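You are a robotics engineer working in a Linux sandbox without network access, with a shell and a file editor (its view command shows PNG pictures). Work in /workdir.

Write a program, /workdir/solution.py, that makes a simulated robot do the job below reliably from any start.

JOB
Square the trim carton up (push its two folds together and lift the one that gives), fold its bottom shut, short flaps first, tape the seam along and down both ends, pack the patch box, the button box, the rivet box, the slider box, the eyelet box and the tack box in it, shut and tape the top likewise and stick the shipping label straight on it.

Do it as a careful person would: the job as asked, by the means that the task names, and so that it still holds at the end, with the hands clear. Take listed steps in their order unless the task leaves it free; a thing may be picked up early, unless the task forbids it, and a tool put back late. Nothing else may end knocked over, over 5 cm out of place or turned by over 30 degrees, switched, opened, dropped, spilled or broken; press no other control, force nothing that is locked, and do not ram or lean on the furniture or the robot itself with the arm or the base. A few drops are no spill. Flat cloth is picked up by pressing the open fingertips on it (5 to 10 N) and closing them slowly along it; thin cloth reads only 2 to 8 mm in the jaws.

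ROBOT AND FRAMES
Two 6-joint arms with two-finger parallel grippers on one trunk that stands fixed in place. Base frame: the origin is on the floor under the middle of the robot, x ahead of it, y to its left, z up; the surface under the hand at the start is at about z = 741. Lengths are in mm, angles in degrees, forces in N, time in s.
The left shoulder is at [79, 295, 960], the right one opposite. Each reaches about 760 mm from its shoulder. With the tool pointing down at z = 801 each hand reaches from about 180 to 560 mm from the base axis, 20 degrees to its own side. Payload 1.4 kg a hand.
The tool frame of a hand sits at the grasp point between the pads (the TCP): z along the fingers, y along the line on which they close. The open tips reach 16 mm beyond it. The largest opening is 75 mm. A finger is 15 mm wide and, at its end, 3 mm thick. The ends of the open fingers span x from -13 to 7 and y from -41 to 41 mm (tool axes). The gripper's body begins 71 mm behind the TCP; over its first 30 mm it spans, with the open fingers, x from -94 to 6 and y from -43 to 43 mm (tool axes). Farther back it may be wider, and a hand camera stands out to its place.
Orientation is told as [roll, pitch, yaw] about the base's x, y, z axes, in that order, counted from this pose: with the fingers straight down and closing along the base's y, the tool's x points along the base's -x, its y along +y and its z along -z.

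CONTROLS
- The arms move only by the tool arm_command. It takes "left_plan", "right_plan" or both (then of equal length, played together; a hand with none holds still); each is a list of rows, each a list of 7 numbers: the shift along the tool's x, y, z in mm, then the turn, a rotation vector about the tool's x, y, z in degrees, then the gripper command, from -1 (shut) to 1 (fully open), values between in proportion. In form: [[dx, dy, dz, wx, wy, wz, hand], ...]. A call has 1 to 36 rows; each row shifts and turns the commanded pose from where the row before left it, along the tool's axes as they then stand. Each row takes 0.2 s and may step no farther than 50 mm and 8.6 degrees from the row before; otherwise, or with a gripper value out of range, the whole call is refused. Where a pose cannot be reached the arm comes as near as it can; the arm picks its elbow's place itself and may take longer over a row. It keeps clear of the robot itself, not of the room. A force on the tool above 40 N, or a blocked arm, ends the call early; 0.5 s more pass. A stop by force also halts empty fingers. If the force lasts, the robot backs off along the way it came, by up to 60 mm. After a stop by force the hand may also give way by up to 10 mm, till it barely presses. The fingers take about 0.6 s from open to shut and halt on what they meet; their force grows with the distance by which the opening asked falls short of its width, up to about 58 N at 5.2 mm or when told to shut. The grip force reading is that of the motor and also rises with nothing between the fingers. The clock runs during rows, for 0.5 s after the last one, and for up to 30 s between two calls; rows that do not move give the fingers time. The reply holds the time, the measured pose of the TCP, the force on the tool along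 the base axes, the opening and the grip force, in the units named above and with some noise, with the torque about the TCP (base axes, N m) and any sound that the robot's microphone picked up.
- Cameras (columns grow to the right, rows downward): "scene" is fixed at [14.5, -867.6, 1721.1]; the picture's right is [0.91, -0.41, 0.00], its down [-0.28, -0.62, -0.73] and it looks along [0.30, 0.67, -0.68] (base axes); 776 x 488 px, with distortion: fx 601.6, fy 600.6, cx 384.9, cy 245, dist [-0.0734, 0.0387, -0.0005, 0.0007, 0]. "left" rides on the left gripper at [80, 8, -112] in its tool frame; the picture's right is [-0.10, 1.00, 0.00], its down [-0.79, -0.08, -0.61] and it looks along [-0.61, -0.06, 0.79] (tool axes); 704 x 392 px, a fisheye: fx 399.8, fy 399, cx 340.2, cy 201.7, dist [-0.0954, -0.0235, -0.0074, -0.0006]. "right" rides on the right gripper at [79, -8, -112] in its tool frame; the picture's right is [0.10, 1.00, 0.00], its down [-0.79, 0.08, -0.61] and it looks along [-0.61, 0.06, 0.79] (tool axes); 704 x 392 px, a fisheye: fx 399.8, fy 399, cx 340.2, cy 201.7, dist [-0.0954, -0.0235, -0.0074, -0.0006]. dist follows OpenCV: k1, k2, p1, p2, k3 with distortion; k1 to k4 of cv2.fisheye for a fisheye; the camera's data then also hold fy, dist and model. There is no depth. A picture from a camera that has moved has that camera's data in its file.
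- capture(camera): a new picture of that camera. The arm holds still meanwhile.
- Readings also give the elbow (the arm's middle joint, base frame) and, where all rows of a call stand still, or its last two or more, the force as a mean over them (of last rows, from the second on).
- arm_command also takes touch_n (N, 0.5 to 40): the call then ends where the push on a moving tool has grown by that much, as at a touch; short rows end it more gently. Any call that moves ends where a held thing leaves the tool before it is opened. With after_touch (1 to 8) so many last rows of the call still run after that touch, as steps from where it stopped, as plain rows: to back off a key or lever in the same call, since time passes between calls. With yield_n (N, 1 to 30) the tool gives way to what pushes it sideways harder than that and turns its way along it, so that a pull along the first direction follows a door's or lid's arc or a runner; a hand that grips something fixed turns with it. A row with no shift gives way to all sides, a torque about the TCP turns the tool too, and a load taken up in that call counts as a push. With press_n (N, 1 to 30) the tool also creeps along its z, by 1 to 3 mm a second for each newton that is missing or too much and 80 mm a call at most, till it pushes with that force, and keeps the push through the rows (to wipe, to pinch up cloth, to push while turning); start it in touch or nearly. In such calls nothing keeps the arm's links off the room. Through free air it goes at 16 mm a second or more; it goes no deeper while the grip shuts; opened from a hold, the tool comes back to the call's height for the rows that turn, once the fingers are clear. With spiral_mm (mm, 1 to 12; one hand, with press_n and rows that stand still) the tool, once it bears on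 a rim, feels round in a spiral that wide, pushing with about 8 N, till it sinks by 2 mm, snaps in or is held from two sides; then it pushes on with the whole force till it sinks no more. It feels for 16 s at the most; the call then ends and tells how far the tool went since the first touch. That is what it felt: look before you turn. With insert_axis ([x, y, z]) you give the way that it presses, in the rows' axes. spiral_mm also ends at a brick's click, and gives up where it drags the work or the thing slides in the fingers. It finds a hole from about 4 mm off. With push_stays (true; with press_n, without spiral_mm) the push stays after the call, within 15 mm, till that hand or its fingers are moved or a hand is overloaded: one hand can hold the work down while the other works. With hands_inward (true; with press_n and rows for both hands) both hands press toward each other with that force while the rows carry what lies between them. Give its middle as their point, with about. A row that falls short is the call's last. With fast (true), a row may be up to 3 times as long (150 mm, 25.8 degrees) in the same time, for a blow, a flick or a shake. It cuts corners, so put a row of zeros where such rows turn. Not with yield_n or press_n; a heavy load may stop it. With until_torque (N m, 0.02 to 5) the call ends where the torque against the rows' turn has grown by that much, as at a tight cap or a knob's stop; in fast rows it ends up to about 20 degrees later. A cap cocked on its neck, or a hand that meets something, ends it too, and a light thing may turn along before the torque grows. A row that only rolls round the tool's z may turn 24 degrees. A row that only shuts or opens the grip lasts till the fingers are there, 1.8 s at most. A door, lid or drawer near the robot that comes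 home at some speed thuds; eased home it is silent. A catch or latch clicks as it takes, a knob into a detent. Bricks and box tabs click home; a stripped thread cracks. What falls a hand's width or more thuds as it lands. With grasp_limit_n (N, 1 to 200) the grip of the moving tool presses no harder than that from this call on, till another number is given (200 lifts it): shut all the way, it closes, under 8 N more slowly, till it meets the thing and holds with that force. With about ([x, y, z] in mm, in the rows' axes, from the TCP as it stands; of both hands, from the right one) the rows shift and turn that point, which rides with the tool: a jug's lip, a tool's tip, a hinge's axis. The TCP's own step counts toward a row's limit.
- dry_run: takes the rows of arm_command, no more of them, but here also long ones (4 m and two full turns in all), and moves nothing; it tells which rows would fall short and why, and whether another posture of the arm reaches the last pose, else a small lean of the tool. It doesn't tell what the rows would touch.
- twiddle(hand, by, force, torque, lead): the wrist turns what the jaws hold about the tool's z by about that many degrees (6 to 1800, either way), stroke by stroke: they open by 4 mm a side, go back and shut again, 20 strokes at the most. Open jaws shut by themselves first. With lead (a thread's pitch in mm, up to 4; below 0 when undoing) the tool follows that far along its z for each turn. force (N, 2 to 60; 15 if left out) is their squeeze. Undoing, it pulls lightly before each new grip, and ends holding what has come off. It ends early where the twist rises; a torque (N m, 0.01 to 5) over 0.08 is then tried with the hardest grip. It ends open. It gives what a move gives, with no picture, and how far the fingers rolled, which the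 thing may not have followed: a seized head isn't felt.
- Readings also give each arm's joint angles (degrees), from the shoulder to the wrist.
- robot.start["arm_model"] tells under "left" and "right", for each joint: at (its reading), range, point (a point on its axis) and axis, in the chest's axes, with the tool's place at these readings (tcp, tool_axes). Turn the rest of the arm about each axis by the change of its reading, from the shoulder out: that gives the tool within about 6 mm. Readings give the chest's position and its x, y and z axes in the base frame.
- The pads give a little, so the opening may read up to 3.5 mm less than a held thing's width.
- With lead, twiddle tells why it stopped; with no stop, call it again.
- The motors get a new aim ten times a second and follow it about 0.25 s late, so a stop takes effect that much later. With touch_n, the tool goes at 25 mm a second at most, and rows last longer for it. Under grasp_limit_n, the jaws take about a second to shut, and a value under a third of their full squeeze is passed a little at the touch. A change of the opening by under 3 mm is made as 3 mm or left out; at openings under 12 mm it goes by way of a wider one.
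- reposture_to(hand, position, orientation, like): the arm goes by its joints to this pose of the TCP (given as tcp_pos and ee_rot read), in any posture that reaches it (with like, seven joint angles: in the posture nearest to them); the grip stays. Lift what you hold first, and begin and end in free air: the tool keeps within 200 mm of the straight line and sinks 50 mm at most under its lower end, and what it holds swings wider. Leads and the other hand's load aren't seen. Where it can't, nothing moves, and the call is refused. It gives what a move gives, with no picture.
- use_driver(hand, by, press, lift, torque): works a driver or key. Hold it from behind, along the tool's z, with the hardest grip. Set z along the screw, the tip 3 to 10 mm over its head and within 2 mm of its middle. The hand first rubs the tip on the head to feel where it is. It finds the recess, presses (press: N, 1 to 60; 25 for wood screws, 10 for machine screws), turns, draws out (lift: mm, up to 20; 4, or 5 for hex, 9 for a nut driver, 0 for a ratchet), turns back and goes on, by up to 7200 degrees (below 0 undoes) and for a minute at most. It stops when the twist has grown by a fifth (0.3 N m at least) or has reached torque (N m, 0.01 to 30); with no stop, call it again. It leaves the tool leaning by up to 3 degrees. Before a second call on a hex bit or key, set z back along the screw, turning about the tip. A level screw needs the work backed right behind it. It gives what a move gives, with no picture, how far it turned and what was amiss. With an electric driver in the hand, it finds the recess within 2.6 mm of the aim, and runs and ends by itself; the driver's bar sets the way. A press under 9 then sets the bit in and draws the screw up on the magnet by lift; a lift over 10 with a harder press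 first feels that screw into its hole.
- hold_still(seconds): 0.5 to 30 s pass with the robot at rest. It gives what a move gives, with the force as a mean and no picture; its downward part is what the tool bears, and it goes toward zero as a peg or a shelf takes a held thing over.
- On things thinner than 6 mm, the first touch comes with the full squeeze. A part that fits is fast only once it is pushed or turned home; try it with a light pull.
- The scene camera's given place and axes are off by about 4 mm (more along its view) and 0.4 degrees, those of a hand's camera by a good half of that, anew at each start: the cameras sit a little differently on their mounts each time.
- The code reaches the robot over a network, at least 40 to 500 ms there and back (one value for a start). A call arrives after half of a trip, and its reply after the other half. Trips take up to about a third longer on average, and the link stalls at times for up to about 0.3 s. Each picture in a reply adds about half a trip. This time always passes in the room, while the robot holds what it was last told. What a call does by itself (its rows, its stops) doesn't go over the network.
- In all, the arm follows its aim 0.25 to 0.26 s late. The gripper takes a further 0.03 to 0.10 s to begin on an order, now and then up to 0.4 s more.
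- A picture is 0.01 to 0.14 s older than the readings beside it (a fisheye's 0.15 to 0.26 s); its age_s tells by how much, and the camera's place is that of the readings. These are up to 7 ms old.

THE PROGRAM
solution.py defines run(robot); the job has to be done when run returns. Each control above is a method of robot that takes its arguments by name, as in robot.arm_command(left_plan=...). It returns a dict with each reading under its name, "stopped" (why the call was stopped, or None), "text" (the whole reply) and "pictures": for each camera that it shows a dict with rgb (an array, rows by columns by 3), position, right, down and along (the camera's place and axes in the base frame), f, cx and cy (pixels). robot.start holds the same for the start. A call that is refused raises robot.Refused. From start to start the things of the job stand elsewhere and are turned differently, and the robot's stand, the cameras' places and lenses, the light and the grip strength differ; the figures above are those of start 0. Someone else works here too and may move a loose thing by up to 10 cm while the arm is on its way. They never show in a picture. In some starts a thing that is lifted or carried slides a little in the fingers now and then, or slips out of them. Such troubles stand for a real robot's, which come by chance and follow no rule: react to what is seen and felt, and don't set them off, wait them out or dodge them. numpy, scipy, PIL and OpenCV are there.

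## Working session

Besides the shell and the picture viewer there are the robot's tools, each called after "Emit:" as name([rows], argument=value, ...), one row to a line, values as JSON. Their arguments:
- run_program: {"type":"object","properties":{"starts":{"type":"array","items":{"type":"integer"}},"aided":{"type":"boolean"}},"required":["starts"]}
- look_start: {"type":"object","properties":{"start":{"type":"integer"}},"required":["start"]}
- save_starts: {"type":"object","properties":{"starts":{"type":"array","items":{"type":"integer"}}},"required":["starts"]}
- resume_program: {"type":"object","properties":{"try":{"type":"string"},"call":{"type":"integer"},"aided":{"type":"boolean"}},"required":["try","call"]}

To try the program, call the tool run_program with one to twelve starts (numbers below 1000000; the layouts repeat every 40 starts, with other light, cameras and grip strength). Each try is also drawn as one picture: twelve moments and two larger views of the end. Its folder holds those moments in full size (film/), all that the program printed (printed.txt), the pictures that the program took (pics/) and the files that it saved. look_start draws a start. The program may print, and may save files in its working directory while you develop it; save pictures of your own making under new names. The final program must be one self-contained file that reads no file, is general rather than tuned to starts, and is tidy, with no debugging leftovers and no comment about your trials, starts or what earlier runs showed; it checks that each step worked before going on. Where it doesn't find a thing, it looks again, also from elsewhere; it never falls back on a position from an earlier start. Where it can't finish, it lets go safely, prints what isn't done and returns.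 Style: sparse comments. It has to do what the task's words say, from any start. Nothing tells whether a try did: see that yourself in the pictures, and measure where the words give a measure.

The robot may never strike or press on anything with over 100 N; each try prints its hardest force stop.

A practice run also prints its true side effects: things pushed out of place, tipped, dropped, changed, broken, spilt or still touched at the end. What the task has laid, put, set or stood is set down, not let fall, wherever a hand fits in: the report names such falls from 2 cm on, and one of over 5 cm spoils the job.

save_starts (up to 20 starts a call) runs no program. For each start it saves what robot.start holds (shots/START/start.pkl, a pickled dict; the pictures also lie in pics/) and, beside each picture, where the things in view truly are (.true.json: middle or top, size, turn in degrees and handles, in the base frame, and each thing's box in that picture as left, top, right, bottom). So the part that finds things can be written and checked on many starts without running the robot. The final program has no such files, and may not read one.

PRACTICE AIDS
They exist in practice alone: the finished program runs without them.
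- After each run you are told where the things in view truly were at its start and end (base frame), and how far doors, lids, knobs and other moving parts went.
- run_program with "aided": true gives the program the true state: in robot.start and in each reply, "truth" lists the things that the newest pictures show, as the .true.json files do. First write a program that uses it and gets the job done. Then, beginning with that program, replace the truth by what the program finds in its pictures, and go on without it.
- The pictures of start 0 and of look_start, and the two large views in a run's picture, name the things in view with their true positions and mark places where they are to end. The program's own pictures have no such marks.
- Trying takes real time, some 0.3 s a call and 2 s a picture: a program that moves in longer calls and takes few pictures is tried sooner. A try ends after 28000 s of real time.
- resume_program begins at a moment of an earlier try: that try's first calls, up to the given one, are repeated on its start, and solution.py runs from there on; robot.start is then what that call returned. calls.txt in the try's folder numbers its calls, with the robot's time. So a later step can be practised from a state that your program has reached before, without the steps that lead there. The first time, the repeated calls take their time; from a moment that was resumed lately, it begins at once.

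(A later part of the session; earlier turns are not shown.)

```bash
cd /workdir && cat runs/014_start7/solution.py | sed -n '/^def run/,$p'; echo ------; cat runs/022_start7/solution.py | sed -n '/^def run/,$p'; echo -----; cat runs/014_start7/log.txt; cat runs/022_start7/log.txt
```

```text
def run(robot):
    b = Bot(robot)
    t = b.truth["trim carton"]
    O = V(*t["centre"][:2], 741); yaw = t["yaw"] + 90
    u = rz(yaw) @ V(0, -1, 0); w = rz(yaw) @ V(1, 0, 0)
    P = lambda a, c, h: O + u * a + w * c + EZ * h
    RR = lambda r, p=0: rz(yaw) @ rpy(r, 0, 0) @ turn(V(0,1,0), p)
    c = -10
    b.quiet = True
    b.go(left=tip(P(-135, c, 40), RR(-50)), right=tip(P(305, c, 40), RR(45)))
    b.go(left=tip(P(-135, c, -12), RR(-50)), right=tip(P(305, c, -12), RR(45)), step=15)
    b.go(left=tip(P(-105, c, -12), RR(-50)), right=tip(P(270, c, -3), RR(47)), step=8)
    b.snap("right")
    b.quiet = False
    b.go(right=tip(P(260,c,55), RR(47)), step=8)
    for k in range(1,8):
        b.go(left=tip(P(-105+k*6, c, -12), RR(-50-k)), right=tip(P(260-k*10,c,55+2*k), RR(47+k*1.5)), step=5)
        th = 180-b.truth["trim carton back wall"]["now"]
        if th > 6 or b.last["stopped"]: break
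    def arc(a, roll, du, dz, pitch=0):
        R = RR(roll, pitch)
        return P(120 + 170*math.cos(math.radians(a)) + du, c, 5 + 170*math.sin(math.radians(a)) + dz) - R @ V(0, 6.5, -6), R, -1
    b.go(left=tip(P(-108, c, -12), RR(-55)), right=arc(28, 30, -35, 0), step=8)
    for a, ro, du, dz, pi in ((45,15,-25,-8,0),(60,5,-20,-10,-5),(75,-5,-16,-12,-10),(90,-15,-14,-14,-15),(105,-25,-10,-18,-20)):
        b.go(right=arc(a,ro,du,dz,pi), step=8)
    b.snap("scene"); b.tell()
    b.go(right=arc(108,-30,0,-32,-25), step=8)
    b.go(left=tip(P(-170, c, 10), RR(-62)), step=10)
    b.go(left=tip(P(-300, c, 120), RR(-45)), step=30)
    for a, ro, du, dz, pi in ((120,-30,0,-30,-25),(135,-25,0,-28,-25),(150,-20,5,-22,-25)):
        b.go(right=arc(a,ro,du,dz,pi), step=8)
    b.snap("scene"); b.tell()
    for a, ro, du, dz, pi in ((135,-20,0,-10,-25),(115,-20,0,-5,-25),(95,-15,5,-5,-25),(70,-10,20,10,-25)):
        b.go(right=arc(a,ro,du,dz,pi), step=12)
    b.snap("scene"); b.tell()
    b.hold(10)
------
def run(robot):
    b = Bot(robot)
    b.snap("scene"); b.tell()
    c,Rc,_ = true_pose(b)
    yaw = math.degrees(math.atan2(Rc[1,2],Rc[0,2]))
    H0 = c + Rc@V(0,86.5,-50.5)
    print("H0",H0,yaw)
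    p,R = b.cmd["right"]
    b.go(right=(p+V(-30,-40,90),R,1))
    p,R = pinch(H0,yaw,40,45,-1,-40,ef=0)
    b.move(right=(p-R[:,2]*80,R,1))
    b.snap("right")
    b.go(right=(p,R,1),step=15)
    b.snap("right"); b.snap("scene"); b.tell()
    b.go(right=(*pinch(H0,yaw,40,45,-1,-40,ef=25),0.0),n=3)
    b.go(right=(*pinch(H0,yaw,40,45,-1,-40),-1),n=4)
    b.snap("scene"); b.tell()
    H1 = V(390,-70,926)+V(87,0,0)
    for f,z,e in [(0.15,980,45),(0.4,1005,70),(0.7,990,85),(0.85,965,90),(1,935,90)]:
        H=H0+(H1-H0)*f; H[2]=z
        b.go(right=(*pinch(H,yaw*(1-f),e,45,-1,-40),-1),step=12)
        b.snap("scene"); b.tell()
    b.go(right=(*b.cmd["right"],0),n=3)
    p,R = b.cmd["right"]
    b.snap("scene"); b.tell()
    b.go(right=(p-R[:,2]*60,R,0))
    b.snap("scene"); b.tell()
-----
r 9 382,-306,807 47,0,-3 e 3,-21,-14 -5,-2,1 F 1,-6,-1 w 0.0  
    [408.0, -33.0, 753.0] -92.0 4 bw=178 lw=2 rw=2
l 10 402,77,739 -51,0,-3 e 8,12,7 0,-1,1 F 1,8,8 w 0.0  
r 10 382,-296,809 49,0,-3 e 5,-30,-15 -7,-2,0 F 0,-9,-1 w 0.0  
    [411.0, -33.0, 753.0] -92.0 5 bw=178 lw=2 rw=2
l 11 402,71,739 -52,0,-3 e 12,17,7 1,-1,2 F -1,10,6 w 0.0  
r 11 383,-286,810 50,0,-3 e 9,-40,-18 -9,-4,0 F 1,-13,-1 w 0.0  
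    [414.0, -33.0, 752.0] -92.0 4 bw=178 lw=2 rw=2
l 13 401,65,739 -53,0,-3 e 16,22,7 2,-2,2 F 1,12,7 w 0.0  
r 13 383,-277,812 52,0,-3 e 14,-48,-22 -11,-5,0 F 1,-14,-1 w 0.0  
    [419.0, -33.0, 752.0] -91.0 4 bw=178 lw=2 rw=2
l 14 401,59,738 -54,0,-3 e 18,27,7 3,-1,3 F -2,17,10 w 0.0  
r 14 384,-267,814 53,0,-3 e 17,-56,-25 -13,-6,0 F 1,-18,0 w 0.0  
    [421.0, -33.0, 743.0] -91.0 0 bw=168 lw=12 rw=12
l 16 402,86,738 -55,0,-3 e 16,12,7 1,-2,2 F -3,6,6 w 0.0  
r 16 384,-272,817 30,0,-3 e 6,-35,-11 -8,-2,0 F -2,-10,0 w 0.0  
    [419.0, -23.0, 743.0] -92.0 0 bw=162 lw=18 rw=18
r 17 385,-254,851 15,0,-3 e 1,-33,-5 -7,0,0 F 2,-9,2 w 0.0  
    [417.0, -24.0, 743.0] -93.0 0 bw=147 lw=33 rw=33
r 19 387,-225,877 5,-5,-3 e -2,-35,2 -7,0,0 F 0,-9,4 w 0.0  
    [417.0, -24.0, 743.0] -93.0 0 bw=133 lw=47 rw=47
r 21 389,-189,893 -5,-10,-2 e -3,-32,13 -7,0,0 F -5,-7,6 w 0.0  
    [417.0, -24.0, 743.0] -93.0 0 bw=116 lw=64 rw=64
r 23 392,-148,898 -16,-14,1 e -4,-27,24 -6,0,1 F -3,-5,10 w 0.0  
    [417.0, -24.0, 744.0] -93.0 1 bw=99 lw=81 rw=81
r 25 394,-109,890 -26,-18,6 e -1,-9,8 -2,0,0 F -4,-4,0 w 0.0  
    [414.0, -27.0, 744.0] -93.0 1 bw=71 lw=109 rw=109
    [414.0, -27.0, 744.0] -93.0 1 bw=71 lw=109 rw=109
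r 27 395,-110,874 -32,-21,10 e 3,0,11 0,-1,0 F 0,-1,3 w 0.0  
    [414.0, -28.0, 745.0] -93.0 1 bw=64 lw=116 rw=116
l 29 406,149,759 -62,0,-3 e 0,-1,2 0,0,0 F -2,-1,2 w 0.0  
    [411.0, -27.0, 743.0] -91.0 0 bw=65 lw=115 rw=115
l 31 412,276,872 -45,0,-3 e -2,-2,-4 -1,1,0 F 3,1,-2 w 0.0  
    [411.0, -27.0, 743.0] -91.0 0 bw=65 lw=115 rw=115
r 33 396,-78,862 -32,-21,10 e 0,-4,5 0,0,0 F -3,-4,0 w 0.0  
    [411.0, -23.0, 743.0] -91.0 0 bw=54 lw=126 rw=126
r 35 398,-43,836 -27,-23,8 e 1,-10,12 -2,0,0 F -1,-4,4 w 0.0  
    [414.0, -16.0, 743.0] -91.0 0 bw=45 lw=135 rw=135
r 37 399,-20,806 -22,-23,6 e 2,-24,38 -5,-1,1 F -1,-1,12 w 0.0  
    [416.0, -6.0, 743.0] -91.0 0 lw=135 rw=135
    [416.0, -6.0, 743.0] -91.0 0 lw=135 rw=135
r 39 398,-42,853 -22,-23,6 e -1,-5,-4 -2,1,0 F 1,2,0 w 0.0  
    [415.0, -2.0, 743.0] -92.0 0 lw=133 rw=133
r 41 396,-91,892 -22,-23,6 e 0,1,-2 -1,0,0 F 4,5,1 w 0.0  
    [415.0, -1.0, 743.0] -92.0 0 bw=69 lw=111 rw=111
r 43 392,-152,907 -16,-24,4 e -1,1,-3 -1,0,0 F 2,2,0 w 0.0  
    [415.0, -1.0, 743.0] -92.0 0 bw=90 lw=90 rw=90
r 45 388,-240,912 -11,-25,2 e 1,0,-1 0,0,0 F 4,2,0 w 0.0  
    [415.0, -1.0, 743.0] -92.0 0 bw=91 lw=89 rw=89
    [415.0, -1.0, 743.0] -92.0 0 bw=91 lw=89 rw=89
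    [415.0, -1.0, 743.0] -92.0 0 bw=91 lw=89 rw=89
      C ('415,-3,830', 'e1', '3,100,1', 'e3', '100,-3,0', np.float64(0.8)) bw=91 lw=89 rw=89
H0 [364.32245105  -1.55208624 916.03207832] -1.8954131587809
r 58 358,-279,1000 -11,-24,2 e -3,0,-2 0,0,0 F 1,1,0 w 74.9  
      C ('415,-3,830', 'e1', '3,100,1', 'e3', '100,-3,0', np.float64(0.8)) bw=91 lw=89 rw=89
r 62 260,-95,952 -59,-27,126 e 0,0,2 0,0,0 F 2,1,2 w 74.9  
      C ('415,-3,830', 'e1', '3,100,1', 'e3', '100,-3,0', np.float64(0.9)) bw=91 lw=89 rw=89
r 64 305,-40,916 -59,-27,126 e -3,-3,-2 0,0,0 F -2,-1,1 w 74.9  
      C ('415,-2,830', 'e1', '3,100,1', 'e3', '100,-3,0', np.float64(0.9)) bw=91 lw=89 rw=89
      C ('415,-2,830', 'e1', '3,100,1', 'e3', '100,-3,0', np.float64(0.9)) bw=91 lw=89 rw=89
r 67 310,-40,941 -59,-27,126 e -5,-4,-7 -1,1,0 F -1,-1,-4 w 37.8  
      C ('419,-3,835', 'e1', '3,100,1', 'e3', '100,-3,-5', np.float64(1.4)) bw=92 lw=88 rw=88
r 68 319,-40,953 -59,-27,126 e 6,1,13 0,-4,0 F -2,1,-1 w 2.7  
      C ('432,-1,838', 'e1', '9,100,4', 'e3', '99,-9,-11', np.float64(3.5)) bbf=-27 bw=94 lw=86 rw=86
      C ('432,-1,838', 'e1', '9,100,4', 'e3', '99,-9,-11', np.float64(3.5)) bbf=-27 bw=94 lw=86 rw=86
r 71 339,-51,1021 -55,-30,124 e 2,-2,-1 0,-1,0 F -1,0,-2 w 2.7  
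      C ('411,-7,872', 'e1', '11,99,3', 'e3', '90,-8,-43', np.float64(6.3)) bbf=-17 bw=98 lw=82 rw=82
      C ('411,-7,872', 'e1', '11,99,3', 'e3', '90,-8,-43', np.float64(6.3)) bbf=-17 bw=98 lw=82 rw=82
r 73 389,-69,1060 -27,-42,108 e 3,0,6 1,-3,-1 F -2,-1,-2 w 2.7  
      C ('396,-15,898', 'e1', '11,99,2', 'e3', '66,-6,-75', np.float64(7.5)) bbf=-17 bw=100 lw=80 rw=80
      C ('396,-15,898', 'e1', '11,99,2', 'e3', '66,-6,-75', np.float64(7.5)) bbf=-17 bw=100 lw=80 rw=80
r 76 438,-89,1048 -7,-45,94 e 9,3,15 2,-5,0 F -4,0,-2 w 2.7  
      C ('414,-25,898', 'e1', '11,99,3', 'e3', '46,-3,-89', np.float64(11.3)) bbf=-16 bw=105 lw=75 rw=75
      C ('401,-25,900', 'e1', '14,99,2', 'e3', '35,-4,-93', np.float64(12.5)) bbf=-12 bw=105 lw=75 rw=75
r 77 460,-100,1023 0,-45,90 e 10,4,22 3,-5,0 F -1,-1,0 w 2.7  
      C ('414,-30,892', 'e1', '14,99,2', 'e3', '24,-1,-97', np.float64(12.9)) bbf=-8 bw=106 lw=74 rw=74
      C ('415,-30,892', 'e1', '14,99,2', 'e3', '24,-1,-97', np.float64(13.0)) bbf=-8 bw=106 lw=74 rw=74
r 80 477,-110,993 0,-45,90 e 6,5,18 3,-3,0 F 0,0,2 w 2.7  
      C ('407,-33,877', 'e1', '15,99,0', 'e3', '0,0,-100', np.float64(16.2)) bbf=4 bw=109 lw=71 rw=71
      C ('407,-33,877', 'e1', '15,99,0', 'e3', '0,0,-100', np.float64(16.2)) bbf=4 bw=109 lw=71 rw=71
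r 82 477,-110,993 0,-45,90 e 0,1,11 1,-2,0 F -1,0,1 w 37.8  
      C ('405,-34,877', 'e1', '16,99,0', 'e3', '0,0,-100', np.float64(15.6)) bbf=-2 bw=109 lw=71 rw=71
      C ('405,-34,877', 'e1', '16,99,0', 'e3', '0,0,-100', np.float64(15.6)) bbf=-2 bw=109 lw=71 rw=71
r 83 477,-152,1035 0,-45,90 e -2,0,4 0,-1,0 F -5,1,-3 w 37.8  
      C ('403,-36,877', 'e1', '13,99,1', 'e3', '-1,1,-100', np.float64(14.2)) bbf=-2 bw=109 lw=71 rw=71
      C ('403,-36,877', 'e1', '13,99,1', 'e3', '-1,1,-100', np.float64(14.2)) bbf=-2 bw=109 lw=71 rw=71
```

View /workdir/start0/pics/000_scene.png

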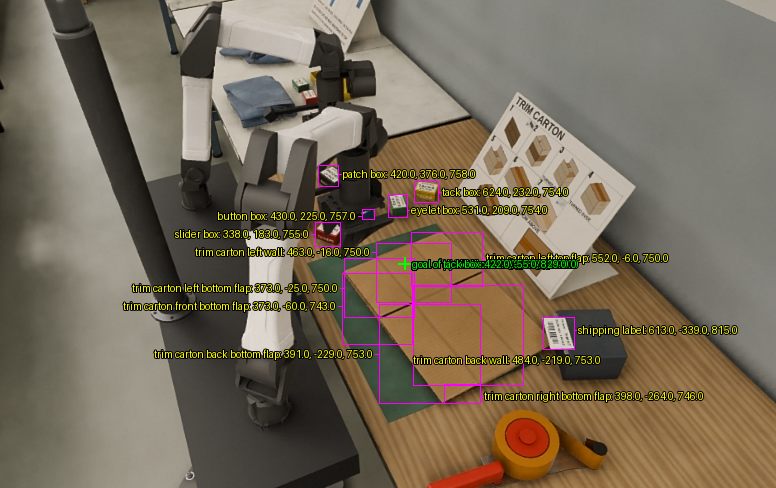

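```bash
cd /workdir && python3 - <<'EOF'
import re
s=open('src/b_arms.py').read()
s=s.replace('''REST = V(-20, 10, 85, 60, 90, 0)
''','''PLAY = V(-0.45, -0.05, -0.03, -0.06, -0.03, -0.14)
REST = V(-20, 10, 85, 60, 90, 0)
''')
a=s.index('class Arms:'); b=s.index('    def solve(self')
s=s[:a]+'''class Arms:
    """Moves the arms in true coordinates; a pose is (position, rotation[, grip])."""

    def __init__(self, robot):
        self.robot = robot
        self.last = robot.start
        chest = np.array(robot.start["chest position"])
        self.nominal, self.kin = ({s: Kin(robot.start["arm_model"][s], chest) for s in SIDES} for _ in range(2))
        self.sent = {s: self.reading(s) for s in SIDES}
        self.grip = {s: min(OPEN, self.width(s) / 37.5 - 1) for s in SIDES}
        self.load = {s: np.zeros((0, 4)) for s in SIDES}
        self.weight = {s: (0.0, np.zeros(3)) for s in SIDES}
        self.room = {"fixed": [block((700, 0, TABLE - 100), (560, 1500, 100)), block((25, 0, 690), (135, 400, 100)),
                               block((860, 0, 860), (140, 900, 160))]}
        self.correct({s: np.zeros(15) for s in SIDES})

    def correct(self, errors):
        self.error = errors
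        for s, e in errors.items():
            self.kin[s].base, self.kin[s].lim = e[6:9], self.nominal[s].lim + e[:6, None] + V(2, -2)
        self.cmd = {s: self.kin[s].chain(self.aim(s))[:2] for s in SIDES}

    def reading(self, s):
        return np.array(self.last[s + "_tcp_pos"], float), rpy(*self.last[s + "_ee_rot"])

    def width(self, s):
        return self.last[s + "_grip_width"]

    def motors(self, s, pose):
        return self.nominal[s].ik(*pose, np.array(self.last[s + "_joint angles"])[Kin.J])[0]

    def droop(self, s, q):
        """How far the motors give under what the hand carries."""
        weight, point = self.weight[s]
        return np.degrees(-weight * self.lever(s, q, point)[2] / STIFFNESS) if weight else 0.0

    def true(self, s, motors):
        q = motors + self.error[s][:6]
        return q + self.kin[s].sag(q)

    def aim(self, s):
        q = self.true(s, self.motors(s, self.sent[s]))
        return q + self.droop(s, q)

    def q(self, s):
        motors = self.motors(s, self.reading(s))
        return self.true(s, motors) + PLAY * (self.motors(s, self.sent[s]) - motors)

    def pose(self, s):
        return self.kin[s].chain(self.q(s))[:2]

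'''+s[b:]
s=s.replace('''        q = self.kin[s].ik(*self.pose(s), self.q(s))[0]
        torque = STIFFNESS * np.radians(self.aim(s) - q)
''','''        q = self.true(s, self.motors(s, self.reading(s)))
        torque = STIFFNESS * np.radians(self.aim(s) - q)
''')
a=s.index('    def play(self'); b=s.index('    def go(self')
s=s[:a]+'''    def play(self, paths, **options):
        """Sends one row for each pose; returns why it was stopped, if it was."""
        orders = {s: [] for s in paths}
        for s, path in paths.items():
            q = self.aim(s)
            for p, R, _ in path:
                q, miss = self.kin[s].ik(p, R, q)
                if miss > 1.5:
                    raise Failed("a pose is out of reach")
                orders[s].append(self.nominal[s].chain(q - self.error[s][:6] - self.kin[s].sag(q) - self.droop(s, q))[:2])
        for first in range(0, max(map(len, paths.values())), 36):
            plans = {s + "_plan": [] for s in paths}
            for s, path in paths.items():
                for (p, R), (*pose, grip) in zip(orders[s][first:first + 36], path[first:first + 36]):
                    p0, R0 = self.sent[s]
                    row = np.r_[R0.T @ (p - p0), rotvec(R0.T @ R)]
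                    row *= min(1, 49.5 / (norm(row[:3]) + 1e-9), 8.5 / (norm(row[3:]) + 1e-9)) * (norm(row) > 0.2)
                    plans[s + "_plan"].append([*row.tolist(), float(np.clip(grip, SHUT, OPEN))])
                    self.sent[s] = p0 + R0 @ row[:3], R0 @ from_rotvec(row[3:])
                    self.cmd[s], self.grip[s] = tuple(pose), grip
            self.last = self.robot.arm_command(**plans, **options)
            if self.last["stopped"]:
                self.sent.update({s: self.reading(s) for s in paths})
                self.correct(self.error)
                return self.last["stopped"]
        return None

'''+s[b:]
a=s.index('    def picture(self'); b=s.index('# ---------------------------------------------------------------- the carton')
s=s[:a]+'''    def picture(self, camera):
        reply = self.robot.capture(camera=camera)
        self.last = {**self.last, **reply}
        cam = Cam(reply["pictures"][camera])
        if camera in SIDES:
            p, R = self.reading(camera)
            cam.side, cam.joints = camera, self.q(camera) - self.error[camera][:6]
            cam.mount = R.T @ (cam.p - p), R.T @ cam.R
            cam.p, cam.R = camera_pose(self.nominal[camera], cam, self.error[camera])
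        return cam


def camera_pose(kin, cam, error):
    p, R = kin.chain(cam.joints + error[:6])[:2]
    return p + error[6:9] + R @ (cam.mount[0] + error[9:12]), R @ from_rotvec(error[12:]) @ cam.mount[1]


'''+s[b:]
open('src/b_arms.py','w').write(s)

s=open('src/c_calib.py').read()
s=s.replace('''from views (side, joint angles, camera mount, picture) of the same still scene."""
    found = [keypoints(view[3]) for view in views]''','''from hand pictures of the same still scene."""
    found = [keypoints(view) for view in views]''')
a=s.index('        places, turns = [], []'); b=s.index('        return ray_misses(np.array')
s=s[:a]+'''        places, turns = zip(*[camera_pose(kin[view.side], view, error[view.side]) for view in views])
'''+s[b:]
open('src/c_calib.py','w').write(s)

s=open('devlib.py').read()
s=s.replace('''cmd = None if out.get("stopped") else {s: [a.cmd[s][0].tolist(), a.cmd[s][1].tolist()] for s in SIDES}''',
'''cmd = {s: [a.sent[s][0].tolist(), a.sent[s][1].tolist()] for s in SIDES}
            if out.get("stopped"):
                for s in SIDES:
                    if s + "_plan" in kw: cmd[s] = [out[s + "_tcp_pos"], rpy(*out[s + "_ee_rot"]).tolist()]
            self.mem["_arms"] = (a.error, a.weight, a.load, a.room)''')
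s=s.replace('''        if RESUME["cmd"]: a.cmd = {s: (np.array(v[0]), np.array(v[1])) for s, v in RESUME["cmd"].items()}
        a.grip = RESUME["grip"]
''','''        if RESUME["cmd"]: a.sent = {s: (np.array(v[0]), np.array(v[1])) for s, v in RESUME["cmd"].items()}
        a.grip = RESUME["grip"]
        if "_arms" in r.mem: a.error, a.weight, a.load, a.room = r.mem["_arms"]
        a.correct(a.error)
''')
s=s.replace('MODEL = {','''def cheat(a, start=7):
    a.correct({s: np.array(e) for s, e in CAL[start].items()})
MODEL = {''')
import pickle,numpy as np
c=pickle.load(open('tmp/cal_true.pkl','rb'))
print(type(c), list(c.keys()) if isinstance(c,dict) else len(c))
for k,v in c.items(): print(k, np.round(v,1) if not isinstance(v,dict) else v)
open('devlib.py','w').write(s)
s=open('mk.py').read()
s=s.replace('B = {h: a.spheres(h, s.q[h]) for h in M["SIDES"]}','B = {h: a.spheres(h, a.true(h, s.q[h]) + a.droop(h, s.q[h])) for h in M["SIDES"]}')
open('mk.py','w').write(s)
EOF
cat c9.py | head -60
```

```text
<class 'dict'> [7, 0, 3, 12]
7 [-0.2 -0.  -0.   3.9 -2.5  6.2 -1.  -2.9 -1.4 -0.  -0.1  0.  18.9 10.7
 -0.8  0.  -0.   0.   0.4 -0.1  0.5 -2.9  1.5  2.1  0.2 -1.  -1.1 -0.
  0.2  0.  -4.9  2.5  8.  -0.  -0.   0. ]
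0 [ 0.4 -0.2  0.1  1.6  0.8 -1.2  1.8  1.4  0.6  0.1 -0.  -0.  10.4 -0.9
  0.   0.   0.  -0.  -0.2 -0.3  0.5  2.9 -0.5 -3.3  3.5 -2.  -3.1  0.2
 -0.1  0.  16.4  1.2  1.8 -0.  -0.  -0. ]
3 [ 0.  -0.2  0.   1.8 -0.2  1.5 -0.5 -1.4  3.   0.   0.2  0.  10.6  1.6
  1.6  0.   0.  -0.   0.   0.3  0.3  0.4 -0.1  1.9  1.7  0.2 -3.5  0.1
  0.1 -0.   8.7 -2.2  8.9 -0.  -0.   0. ]
12 [ -0.3  -0.2  -0.4  -5.2  -1.6  -2.3  -0.3   0.8  -2.5   0.1   0.2  -0.
 -21.4   1.7   3.4  -0.    0.    0.    0.5  -0.7   1.1   4.7   1.3   0.4
  -1.1   0.2   1.5   0.1  -0.4  -0.   25.6   2.5   4.3   0.   -0.    0. ]
from c7 import *
import time
TR=pickle.load(open('tmp/cal_true.pkl','rb')); rng=np.random.default_rng(1)
for st in D:
    L=D[st][0]; C=data(st); kin={d['side']:d['k'] for d in L}
    for n in (10,14):
      for rep in range(2):
        idx=np.r_[rng.permutation(26)[:n],26+rng.permutation(26)[:n]]
        views=[(L[i]['side'],L[i]['q']+L[i]['k'].sag(L[i]['q'])+SH[12:]*(np.array(L[i]['aim'])-L[i]['q']),(L[i]['tp'],L[i]['tR']),C[i]['cam']) for i in idx]
        t=time.time(); E,m=fit_errors(kin,views); o=''
        for s,y in zip(SIDES,TR[st].reshape(2,18)):
            e=[];w=[]
            for d in L:
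                if d['side']!=s: continue
                a,b=kin[s].chain(d['q']+E[s][:6]),kin[s].chain(d['q']+y[:6]); e.append(a[0]+E[s][6:9]-b[0]-y[12:15]); w.append(norm(rotvec(a[1]@b[1].T)))
            o+=' | mean %s sd %s rot %.2f'%(np.mean(e,0),np.std(e,0),np.mean(w))
        print(st,n,'%.2f'%m,'%.0fs'%(time.time()-t),o)
```

```bash
cd /workdir && python3 - <<'EOF'
import pickle,numpy as np
c=pickle.load(open('tmp/cal_true.pkl','rb'))
CAL={k:{s:np.round(np.r_[y[:6],y[12:15],y[6:12]],2).tolist() for s,y in zip(("left","right"),v.reshape(2,18))} for k,v in c.items()}
open('devlib.py','a').write("CAL = %r\n"%CAL)
EOF
cat h1.py > t1.py; cat >> t1.py <<'EOF'
def run(robot):
    a = mkarms(robot); cheat(a)
    p,R = a.cmd["left"]
    a.go(left=(p-R[:,2]*60+EZ*20,R))
    C = see(a, stand(403,-15,71,flaps=(0,59,0,54,0,0,0,0)))
    m, n = C.R[:,0], -C.R[:,1]
    def P(s,*x):
        w = n*SIGN[s]
        return palm(a,s,C.centre+EZ*50.5+w*86.5+m*(45 if s=="left" else -30),w,*x,tilt=20 if s=="left" else 10,roll=-8 if s=="left" else -38)
    a.jaws("left", -1)
    a.travel(**{s:P(s,0,66,35,0,0,35)[0] for s in SIDES})
    for x in [(0,62,35,25,100,0),(12,63,35,25,350,0),(25,66,35,22,500,0),(40,72,35,18,600,0),(55,78,35,10,700,0),(70,85,35,4,700,0),(90,95,35,0,700,0)]:
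        tg = {s:P(s,*x) for s in SIDES}
        a.go(step=8,**{s:tg[s][0] for s in SIDES})
        print(x[0], [I(a.force(s,tg[s][1])) for s in SIDES])
        C.flaps[[0,2]] = x[0]+8; see(a, C)
    see(a,C,"left"); see(a,C,"right")
EOF
python3 mk.py t1.py 34 98
```

```text
mock ok, 20 s (cpu 0)
! #109 r:body-carton7=7
! #111 r:body-carton7=-9 l:body-carton5=-1 r:body-carton6=3 r:wrist-carton7=6
! #113 l:body-carton5=-13 r:body-carton2=-1 r:body-carton6=-7 r:body-carton7=-14 r:wrist-carton7=-9 l:body-carton0=3 l:body-carton4=4 l:wrist-carton5=0
! #115 l:body-carton0=-8 l:body-carton4=-10 l:body-carton5=-16 l:wrist-carton5=-16 r:body-carton2=-14 r:body-carton6=-16 r:body-carton7=-16 r:wrist-carton7=-24 r:body-carton3=7
```

Emit:
resume_program(try="034_start7", call=98, aided=true)

```text
start 7: the program ran to its end; ended at 175 s after 20 calls; force stops 1, the hardest at 43 N; side effects: tc carton back bottom is still touched; tc carton front bottom is still touched; picture: runs/037_start7/film.png
truly, at the start (base frame, mm): trim carton middle [406.0, -35.0, 743.0], turned -93.0 degrees; patch box middle [633.0, 15.0, 759.0], turned -124.0 degrees; trim carton inside top [361.0, -33.0, 829.0], turned -93.0 degrees; button box middle [359.0, 185.0, 757.0], turned 148.0 degrees; rivet box middle [633.0, 206.0, 755.0], turned -108.0 degrees; slider box middle [594.0, 301.0, 755.0], turned -48.0 degrees; eyelet box middle [635.0, -131.0, 754.0], turned 81.0 degrees; tack box middle [361.0, 346.0, 754.0], turned 72.0 degrees; shipping label middle [516.0, -414.0, 815.0], turned -85.0 degrees; trim carton front bottom flap middle [312.0, -30.0, 743.0], turned to 0.0 degrees (shut 90.0, open 0.0); trim carton left bottom flap middle [318.0, 5.0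, 750.0], turned to 0.0 degrees (shut 90.0, open 0.0); trim carton left wall middle [408.0, 1.0, 750.0], turned to 2.0 degrees (shut 90.0, open 0.0); trim carton back bottom flap middle [305.0, -200.0, 753.0], turned to 0.0 degrees (shut 90.0, open 0.0); trim carton back wall middle [398.0, -204.0, 753.0], turned to 178.0 degrees (shut 90.0, open 0.0); trim carton right bottom flap middle [307.0, -235.0, 746.0], turned to -0.0 degrees (shut 90.0, open 0.0); trim carton right wall middle [397.0, -240.0, 746.0], turned to 2.0 degrees (shut 90.0, open 0.0)
truly, at the end (base frame, mm): trim carton middle [444.0, -110.0, 877.0], turned 11.0 degrees; patch box middle [633.0, 15.0, 759.0], turned -124.0 degrees; trim carton inside top [428.0, -25.0, 922.0], turned 11.0 degrees; button box middle [358.0, 188.0, 757.0], turned 149.0 degrees; rivet box middle [633.0, 206.0, 755.0], turned -108.0 degrees; eyelet box middle [635.0, -131.0, 754.0], turned 81.0 degrees; tack box middle [361.0, 346.0, 754.0], turned 72.0 degrees; shipping label middle [516.0, -414.0, 815.0], turned -85.0 degrees; trim carton front bottom flap middle [444.0, -108.0, 971.0], turned to 1.7 degrees (shut 90.0, open 0.0); trim carton left bottom flap middle [344.0, -40.0, 946.0], turned to 59.0 degrees (shut 90.0, open 0.0); trim carton right bottom flap middle [513.0, -9.0, 950.0], turned to 53.6 degrees (shut 90.0, open 0.0); trim carton back bottom flap middle [410.0, 62.0, 971.0], turned to -1.7 degrees (shut 90.0, open 0.0); trim carton left wall middle [308.0, -47.0, 877.0], turned to 90.3 degrees (shut 90.0, open 0.0); trim carton right wall middle [547.0, -2.0, 877.0], turned to 90.3 degrees (shut 90.0, open 0.0); trim carton back wall middle [411.0, 61.0, 877.0], turned to 89.7 degrees (shut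 90.0, open 0.0); trim carton front top flap middle [444.0, -109.0, 784.0], turned to 1.2 degrees (shut 90.0, open 0.0)
truly, parts that move: trim carton front bottom flap turns from 90 (shut) to 0 (open) degrees: 0 at the start, 0 to 4.2 on the way, 1.7 at the end; trim carton left bottom flap turns from 90 (shut) to 0 (open) degrees: 0 at the start, 0 to 59.1 on the way, 59 at the end; trim carton left wall turns from 90 (shut) to 0 (open) degrees: 2 at the start, 2 to 90.3 on the way, 90.3 at the end; trim carton back bottom flap turns from 90 (shut) to 0 (open) degrees: 0 at the start, -2.4 to 4 on the way, -1.7 at the end; trim carton back wall turns from 90 (shut) to 0 (open) degrees: 178 at the start, 89.7 to 178 on the way, 89.7 at the end; trim carton right bottom flap turns from 90 (shut) to 0 (open) degrees: -0 at the start, -0 to 53.7 on the way, 53.6 at the end; trim carton right wall turns from 90 (shut) to 0 (open) degrees: 2 at the start, 2 to 90.3 on the way, 90.3 at the end; trim carton left top flap turns from 90 (shut) to 0 (open) degrees: -0.5 at the start, -0.5 to 1.2 on the way, 1.2 at the end
```

```bash
cd /workdir && ./last.sh
```

```text
/workdir/runs/037_start7
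      #100 C 403,-15,877 yaw 72 e3 0,0,100 shear 89 flaps -2,59,1,54 | 0,0,0,0 e1
0 ['4,-3,-2', '1,3,-1']
      #104 C 403,-16,877 yaw 72 e3 0,0,100 shear 89 flaps -2,59,1,54 | 0,0,0,0 e2
12 ['2,-10,-7', '4,11,-7']
      #106 C 406,-14,877 yaw 72 e3 0,0,100 shear 90 flaps 4,59,4,54 | 0,0,0,0 e1
25 ['2,-22,-12', '5,20,-12']
      #108 C 413,-12,877 yaw 76 e3 0,0,100 shear 90 flaps 4,59,4,54 | 0,0,0,0 e2
40 ['3,-28,-17', '4,26,-17']
      #110 C 423,-13,877 yaw 84 e3 0,1,100 shear 90 flaps 4,59,4,54 | 0,0,0,0 e2
55 ['3,-28,-22', '2,26,-21']
      #112 C 433,-16,875 yaw 95 e3 0,2,100 shear 90 flaps 4,59,4,54 | 0,0,2,0 e2
70 ['4,-28,-26', '1,22,-23']
      #114 C 433,-24,875 yaw 98 e3 0,2,100 shear 90 flaps 4,59,4,54 | 0,1,5,0 e2
  STOP #115 stopped in row 3 (left hand): the force on the tool passed its limit at 43 N (the readings are from after the stop); the commanded pose is now the mea
90 ['0,0,0', '0,0,0']
      #116 C 428,-25,877 yaw 101 e3 0,0,100 shear 90 flaps -2,59,2,54 | 0,0,1,0 e1
      #117 C 428,-25,877 yaw 101 e3 0,0,100 shear 90 flaps -2,59,2,54 | 0,1,1,0 e1
      #118 C 428,-25,877 yaw 101 e3 0,0,100 shear 90 flaps -2,59,2,54 | 0,0,1,0 e1
```

View /workdir/runs/037_start7/film.png

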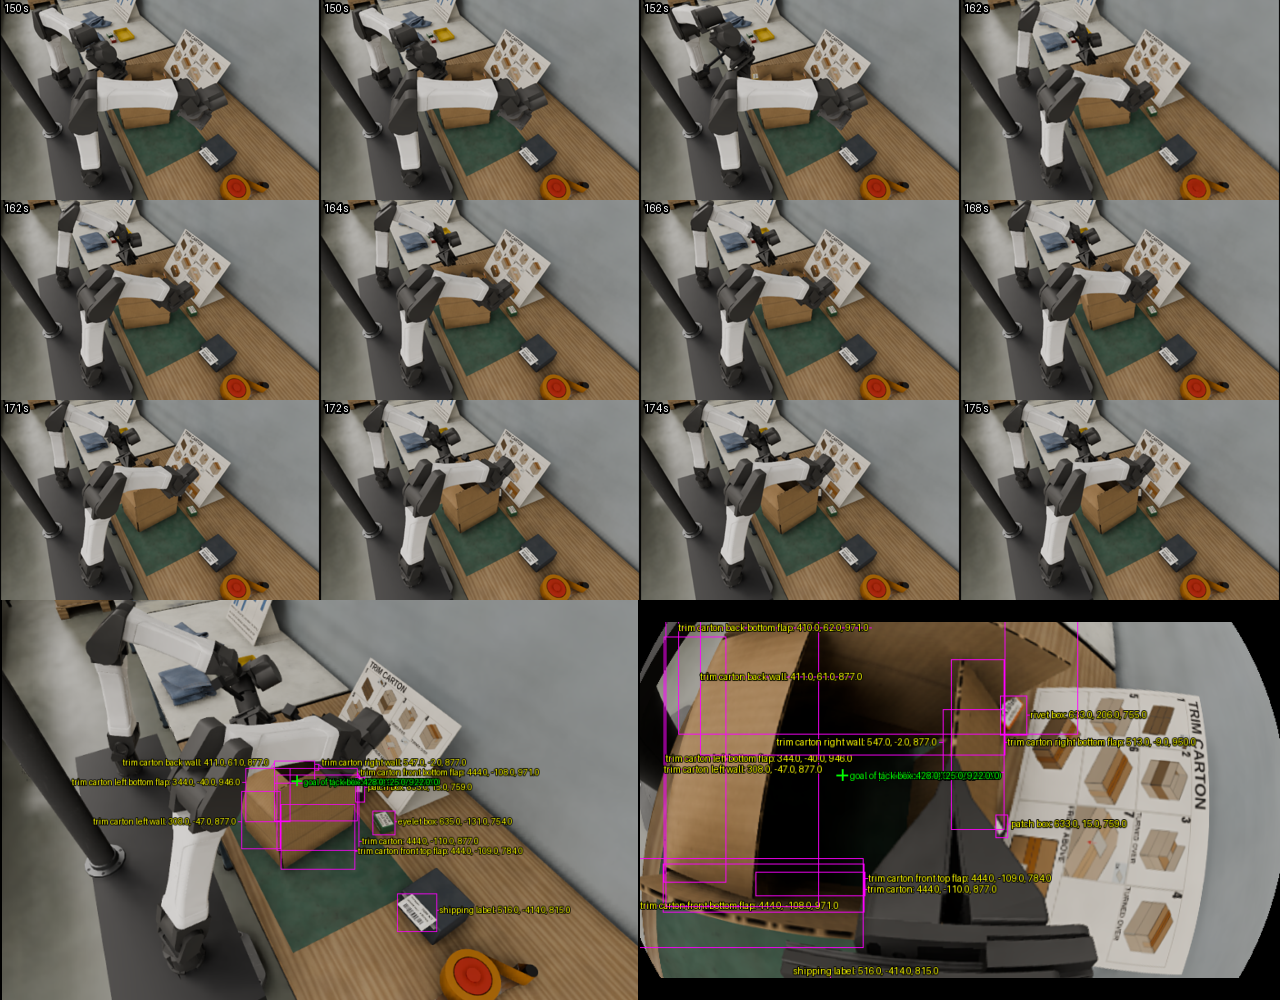

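```bash
cd /workdir && cat > h1.py <<'EOF'
def stand(x, y, yaw, z=877, flaps=(0,)*8):
    m = rz(yaw) @ EY
    return Carton((x, y, z), np.column_stack([m, np.cross(EZ, m), EZ]), 90, flaps)
def hinge(C, i):
    w = (-C.R[:,1], C.R[:,0], C.R[:,1], -C.R[:,0])[i]
    w = unit(w*V(1,1,0))
    return C.centre + w*(SHORT, LONG)[i%2] + EZ*HINGE[i], w
def pusher(a, side, H, w, th, r, lean, gap, T, psi=None, gam=25, off=0, t=0):
    """inner fingertip on the flap at radius r"""
    h = np.cross(EZ, w); h *= -np.sign(h[0])
    f = -w*sin(lean) - EZ*cos(lean); y = -w*cos(lean) + EZ*sin(lean)
    R = axes(f*cos(gam) - h*sin(gam), h*cos(gam) + f*sin(gam))
    pt = V(7 if gam > 0 else -13, (gap/2+1)*np.sign(R[:,1]@y), 16)
    up, n = -w*sin(th) + EZ*cos(th), -w*cos(th) - EZ*sin(th)
    P = H + up*r - n*(1.75+off) + h*t
    psi = 90-th if psi is None else psi
    F = T/(r*sin(th+psi))*(-w*sin(psi) - EZ*cos(psi))
    return a.bend(side, (P - R@pt, R, gap/37.5-1), F, pt), pt, P
def tipat(a, s, pt):
    p, R = a.pose(s); return p + R@pt
EOF
cat h1.py > t1.py; cat >> t1.py <<'EOF'
def run(robot):
    a = mkarms(robot); cheat(a)
    C = see(a, stand(401,2,0))
    ix = {"left":1,"right":3}
    HW = {s: hinge(C, ix[s]) for s in SIDES}
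    def P(s,*x,**k): return pusher(a,s,*HW[s],*x,**k)
    a.travel(**{s:P(s,0,68,60,75,0,off=25)[0] for s in SIDES})
    for x in [(0,68,60,75,60,75),(15,68,58,75,220,60),(30,68,52,75,300,45),(45,66,45,75,340,33),(60,64,38,75,360,20),(75,62,33,75,380,10),(90,61,30,75,400,0),(105,60,28,73,420,0),(120,60,26,62,440,0),(135,60,24,50,400,0),(146,60,22,40,350,0)]:
        tg = {s:P(s,*x) for s in SIDES}
        a.go(step=8,**{s:tg[s][0] for s in SIDES})
        print(x[0], [(I(a.force(s,tg[s][1])), I(tipat(a,s,tg[s][1])-tg[s][2]), a.width(s)) for s in SIDES])
        C.flaps[[1,3]] = x[0]; C = see(a, C)
    for x in [(120,60,26,70,0),(90,61,30,75,0),(60,64,38,75,0)]:
        a.go(step=12,**{s:P(s,*x)[0] for s in SIDES})
    C = see(a, C)
    a.go(**{s:P(s,30,120,50,75,0)[0] for s in SIDES})
    C = see(a, C)
EOF
python3 mk.py t1.py 26 58
```

```text
mock ok, 25 s (cpu 0)
! #79 l:body-carton1=2 l:body-carton5=2 r:body-carton3=1 r:body-carton7=1
! #81 l:body-carton1=-2 l:body-carton5=-1 r:body-carton3=-4 r:body-carton7=-2
! #83 l:body-carton1=4 l:body-carton5=4 r:body-carton3=3 r:body-carton7=3
```

```bash
cd /workdir && sed -i 's/psi=None, gam=25/psi=None, gam=14/' t1.py && python3 mk.py t1.py 26 58
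```

```text
mock ok, 24 s (cpu 0)
! #79 l:body-carton5=8 r:body-carton3=8 r:body-carton7=7
! #81 l:body-carton1=3 l:body-carton5=3 r:body-carton3=2 r:body-carton7=2
! #83 l:cam-carton6=5 r:cam-carton6=5
! #84 l:cam-carton6=5 r:cam-carton6=5
```

Emit:
resume_program(try="026_start7", call=58, aided=true)

```text
start 7: the program ran to its end; ended at 123 s after 30 calls; force stops 0; side effects: none; picture: runs/038_start7/film.png
truly, at the start (base frame, mm): trim carton middle [406.0, -35.0, 743.0], turned -93.0 degrees; patch box middle [633.0, 15.0, 759.0], turned -124.0 degrees; trim carton inside top [361.0, -33.0, 829.0], turned -93.0 degrees; button box middle [359.0, 185.0, 757.0], turned 148.0 degrees; rivet box middle [633.0, 206.0, 755.0], turned -108.0 degrees; slider box middle [594.0, 301.0, 755.0], turned -48.0 degrees; eyelet box middle [635.0, -131.0, 754.0], turned 81.0 degrees; tack box middle [361.0, 346.0, 754.0], turned 72.0 degrees; shipping label middle [516.0, -414.0, 815.0], turned -85.0 degrees; trim carton front bottom flap middle [312.0, -30.0, 743.0], turned to 0.0 degrees (shut 90.0, open 0.0); trim carton left bottom flap middle [318.0, 5.0, 750.0], turned to 0.0 degrees (shut 90.0, open 0.0); trim carton left wall middle [408.0, 1.0, 750.0], turned to 2.0 degrees (shut 90.0, open 0.0); trim carton back bottom flap middle [305.0, -200.0, 753.0], turned to 0.0 degrees (shut 90.0, open 0.0); trim carton back wall middle [398.0, -204.0, 753.0], turned to 178.0 degrees (shut 90.0, open 0.0); trim carton right bottom flap middle [307.0, -235.0, 746.0], turned to -0.0 degrees (shut 90.0, open 0.0); trim carton right wall middle [397.0, -240.0, 746.0], turned to 2.0 degrees (shut 90.0, open 0.0)
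truly, at the end (base frame, mm): trim carton middle [313.0, 8.0, 877.0], turned -93.0 degrees; patch box middle [633.0, 15.0, 759.0], turned -124.0 degrees; trim carton inside top [400.0, 4.0, 922.0], turned -93.0 degrees; button box middle [358.0, 188.0, 757.0], turned 149.0 degrees; slider box middle [594.0, 301.0, 755.0], turned -48.0 degrees; eyelet box middle [635.0, -131.0, 754.0], turned 81.0 degrees; tack box middle [361.0, 346.0, 754.0], turned 72.0 degrees; shipping label middle [516.0, -414.0, 815.0], turned -85.0 degrees; trim carton left bottom flap middle [403.0, 79.0, 922.0], turned to 92.6 degrees (shut 90.0, open 0.0); trim carton right bottom flap middle [397.0, -78.0, 922.0], turned to 93.1 degrees (shut 90.0, open 0.0); trim carton right wall middle [393.0, -121.0, 877.0], turned to 87.7 degrees (shut 90.0, open 0.0); trim carton left wall middle [407.0, 122.0, 877.0], turned to 87.7 degrees (shut 90.0, open 0.0); trim carton front bottom flap middle [314.0, 8.0, 971.0], turned to 0.5 degrees (shut 90.0, open 0.0); trim carton back bottom flap middle [488.0, -8.0, 971.0], turned to -2.4 degrees (shut 90.0, open 0.0); trim carton back wall middle [486.0, -8.0, 877.0], turned to 92.3 degrees (shut 90.0, open 0.0); trim carton right top flap middle [393.0, -121.0, 788.0], turned to 0.0 degrees (shut 90.0, open 0.0)
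truly, parts that move: trim carton front bottom flap turns from 90 (shut) to 0 (open) degrees: 0 at the start, 0 to 0.5 on the way, 0.5 at the end; trim carton left bottom flap turns from 90 (shut) to 0 (open) degrees: 0 at the start, 0 to 159.9 on the way, 92.6 at the end; trim carton left wall turns from 90 (shut) to 0 (open) degrees: 2 at the start, 2 to 88.2 on the way, 87.7 at the end; trim carton back bottom flap turns from 90 (shut) to 0 (open) degrees: 0 at the start, -2.4 to 0 on the way, -2.4 at the end; trim carton back wall turns from 90 (shut) to 0 (open) degrees: 178 at the start, 91.8 to 178 on the way, 92.3 at the end; trim carton right bottom flap turns from 90 (shut) to 0 (open) degrees: -0 at the start, -0 to 161.7 on the way, 93.1 at the end; trim carton right wall turns from 90 (shut) to 0 (open) degrees: 2 at the start, 2 to 88.2 on the way, 87.7 at the end; trim carton left top flap turns from 90 (shut) to 0 (open) degrees: -0.5 at the start, -0.5 to -0.5 on the way, -0.5 at the end
```

```bash
cd /workdir && ./last.sh
```

```text
/workdir/runs/038_start7
      #59 C 401,2,877 yaw -2 e3 0,0,100 shear 88 flaps -2,0,0,0 | 0,0,0,0 e2
0 [('3,-3,0', '-2,1,-1', 74.9), ('2,3,-1', '-1,-3,1', 74.9)]
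      #62 C 401,2,877 yaw -2 e3 0,0,100 shear 88 flaps -2,0,0,0 | 0,0,0,0 e2
15 [('3,-7,-1', '1,8,-7', 74.9), ('1,7,-2', '2,-9,-4', 74.5)]
      #64 C 401,0,877 yaw -2 e3 0,0,100 shear 88 flaps -2,11,0,11 | 0,0,0,0 e2
30 [('2,-9,-3', '2,13,-12', 74.9), ('1,8,-4', '2,-15,-11', 74.5)]
      #66 C 401,0,877 yaw -2 e3 0,0,100 shear 88 flaps -2,25,0,26 | 0,0,0,0 e2
45 [('1,-6,-4', '1,10,-10', 74.9), ('0,6,-5', '2,-14,-8', 74.5)]
      #68 C 401,0,877 yaw -2 e3 0,0,100 shear 88 flaps -2,45,0,44 | 0,0,0,0 e2
60 [('1,-4,-5', '-1,9,-7', 74.9), ('1,6,-6', '2,-14,-5', 74.9)]
      #70 C 400,0,877 yaw -2 e3 0,0,100 shear 88 flaps -2,61,0,60 | 0,0,0,0 e1
75 [('1,-3,-6', '-1,8,-5', 74.9), ('0,4,-6', '2,-12,-5', 74.9)]
      #72 C 400,0,877 yaw -2 e3 0,0,100 shear 88 flaps -2,77,0,79 | 0,0,0,0 e1
90 [('1,-2,-7', '-2,8,-6', 74.9), ('0,3,-7', '1,-11,-5', 74.9)]
      #74 C 400,0,877 yaw -2 e3 0,0,100 shear 88 flaps -2,95,0,96 | 0,0,0,0 e1
105 [('0,-2,-7', '-2,10,-7', 74.9), ('0,2,-7', '-1,-11,-6', 74.9)]
      #76 C 400,0,877 yaw -2 e3 0,0,100 shear 88 flaps -2,114,0,115 | 0,0,0,0 e1
120 [('0,-1,-7', '-6,9,-11', 62.0), ('0,1,-7', '-3,-11,-9', 62.0)]
      #78 C 400,0,877 yaw -2 e3 0,0,100 shear 88 flaps -2,134,0,134 | 0,0,0,0 e2
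135 [('0,0,-6', '-9,10,-15', 50.3), ('0,0,-6', '-7,-9,-12', 50.3)]
      #80 C 399,0,877 yaw -2 e3 0,0,100 shear 88 flaps -2,150,0,150 | 0,0,2,0 e2
146 [('0,1,-6', '-13,9,-17', 40.6), ('-1,-1,-5', '-10,-11,-19', 40.6)]
      #82 C 398,0,877 yaw -2 e3 0,0,100 shear 88 flaps -2,160,0,162 | 0,0,2,0 e1
      #86 C 400,1,877 yaw -2 e3 0,0,100 shear 88 flaps -2,97,0,97 | 0,0,2,0 e2
      #88 C 400,0,877 yaw -3 e3 0,0,100 shear 88 flaps -2,93,0,93 | 0,0,2,0 e2
```

```bash
cd /workdir && sed -i 's/psi=None, gam=25/psi=None, gam=14/' h1.py && cat h1.py > t1.py; cat >> t1.py <<'EOF'
def run(robot):
    a = mkarms(robot)
    C = stand(401,2,-2)
    ix = {"left":1,"right":3}
    HW = {s: hinge(C, ix[s]) for s in SIDES}
    def P(s,*x,**k): return pusher(a,s,*HW[s],*x,**k)
    def G(*xs):
        for x in xs: a.go(step=12,**{s:P(s,*x)[0] for s in SIDES})
    up = [(90,61,30,75,0),(60,66,38,75,0),(45,72,45,75,0)]
    down = [(75,62,33,75,380,10),(90,61,30,75,400,0),(105,60,28,73,420,0),(120,60,26,62,440,0)]
    G(*up); C = see(a,C)
    for k in range(3):
        G(*down); C = see(a,C); G(*up); C = see(a,C)
    G(*down); C = see(a,C)
    a.last = a.robot.hold_still(seconds=30); a.last = a.robot.hold_still(seconds=30); C = see(a,C); G(*up); C = see(a,C)
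    a.last = a.robot.hold_still(seconds=20); C = see(a,C)
EOF
python3 mk.py t1.py 38 78
```

```text
mock ok, 45 s (cpu 0)
! #79 l:cam-carton6=4 r:cam-carton6=6
! #83 l:body-carton5=-9 r:body-carton7=-9
! #84 l:body-carton5=-12 r:body-carton7=-11
! #85 l:body-carton5=-12 r:body-carton7=-12
! #86 l:body-carton5=-13 l:wrist-carton5=6 r:body-carton7=-12 r:wrist-carton7=6
! #88 l:body-carton5=-16 l:wrist-carton5=6 r:body-carton7=-16 r:wrist-carton7=6 l:cam-carton5=5 l:cam-carton6=5 r:cam-carton6=5 r:cam-carton7=5
! #89 l:body-carton5=-6 r:body-carton7=-6
! #92 l:body-carton5=-9 r:body-carton7=-9
! #93 l:body-carton5=-12 r:body-carton7=-11
! #94 l:body-carton5=-12 r:body-carton7=-12
! #95 l:body-carton5=-13 l:wrist-carton5=6 r:body-carton7=-12 r:wrist-carton7=6
! #97 l:body-carton5=-16 l:wrist-carton5=6 r:body-carton7=-16 r:wrist-carton7=6 l:cam-carton5=5 l:cam-carton6=5 r:cam-carton6=5 r:cam-carton7=5
! #98 l:body-carton5=-6 r:body-carton7=-6
! #101 l:body-carton5=-9 r:body-carton7=-9
! #102 l:body-carton5=-12 r:body-carton7=-11
! #103 l:body-carton5=-12 r:body-carton7=-12
! #104 l:body-carton5=-13 l:wrist-carton5=6 r:body-carton7=-12 r:wrist-carton7=6
! #106 l:body-carton5=-16 l:wrist-carton5=6 r:body-carton7=-16 r:wrist-carton7=6 l:cam-carton5=5 l:cam-carton6=5 r:cam-carton6=5 r:cam-carton7=5
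! #107 l:body-carton5=-6 r:body-carton7=-6
! #110 l:body-carton5=-9 r:body-carton7=-9
! #111 l:body-carton5=-12 r:body-carton7=-11
! #112 l:body-carton5=-12 r:body-carton7=-12
! #113 l:body-carton5=-13 l:wrist-carton5=6 r:body-carton7=-12 r:wrist-carton7=6
! #118 l:body-carton5=-16 l:wrist-carton5=6 r:body-carton7=-16 r:wrist-carton7=6 l:cam-carton5=5 l:cam-carton6=5 r:cam-carton6=5 r:cam-carton7=5
! #119 l:body-carton5=-6 r:body-carton7=-6
```

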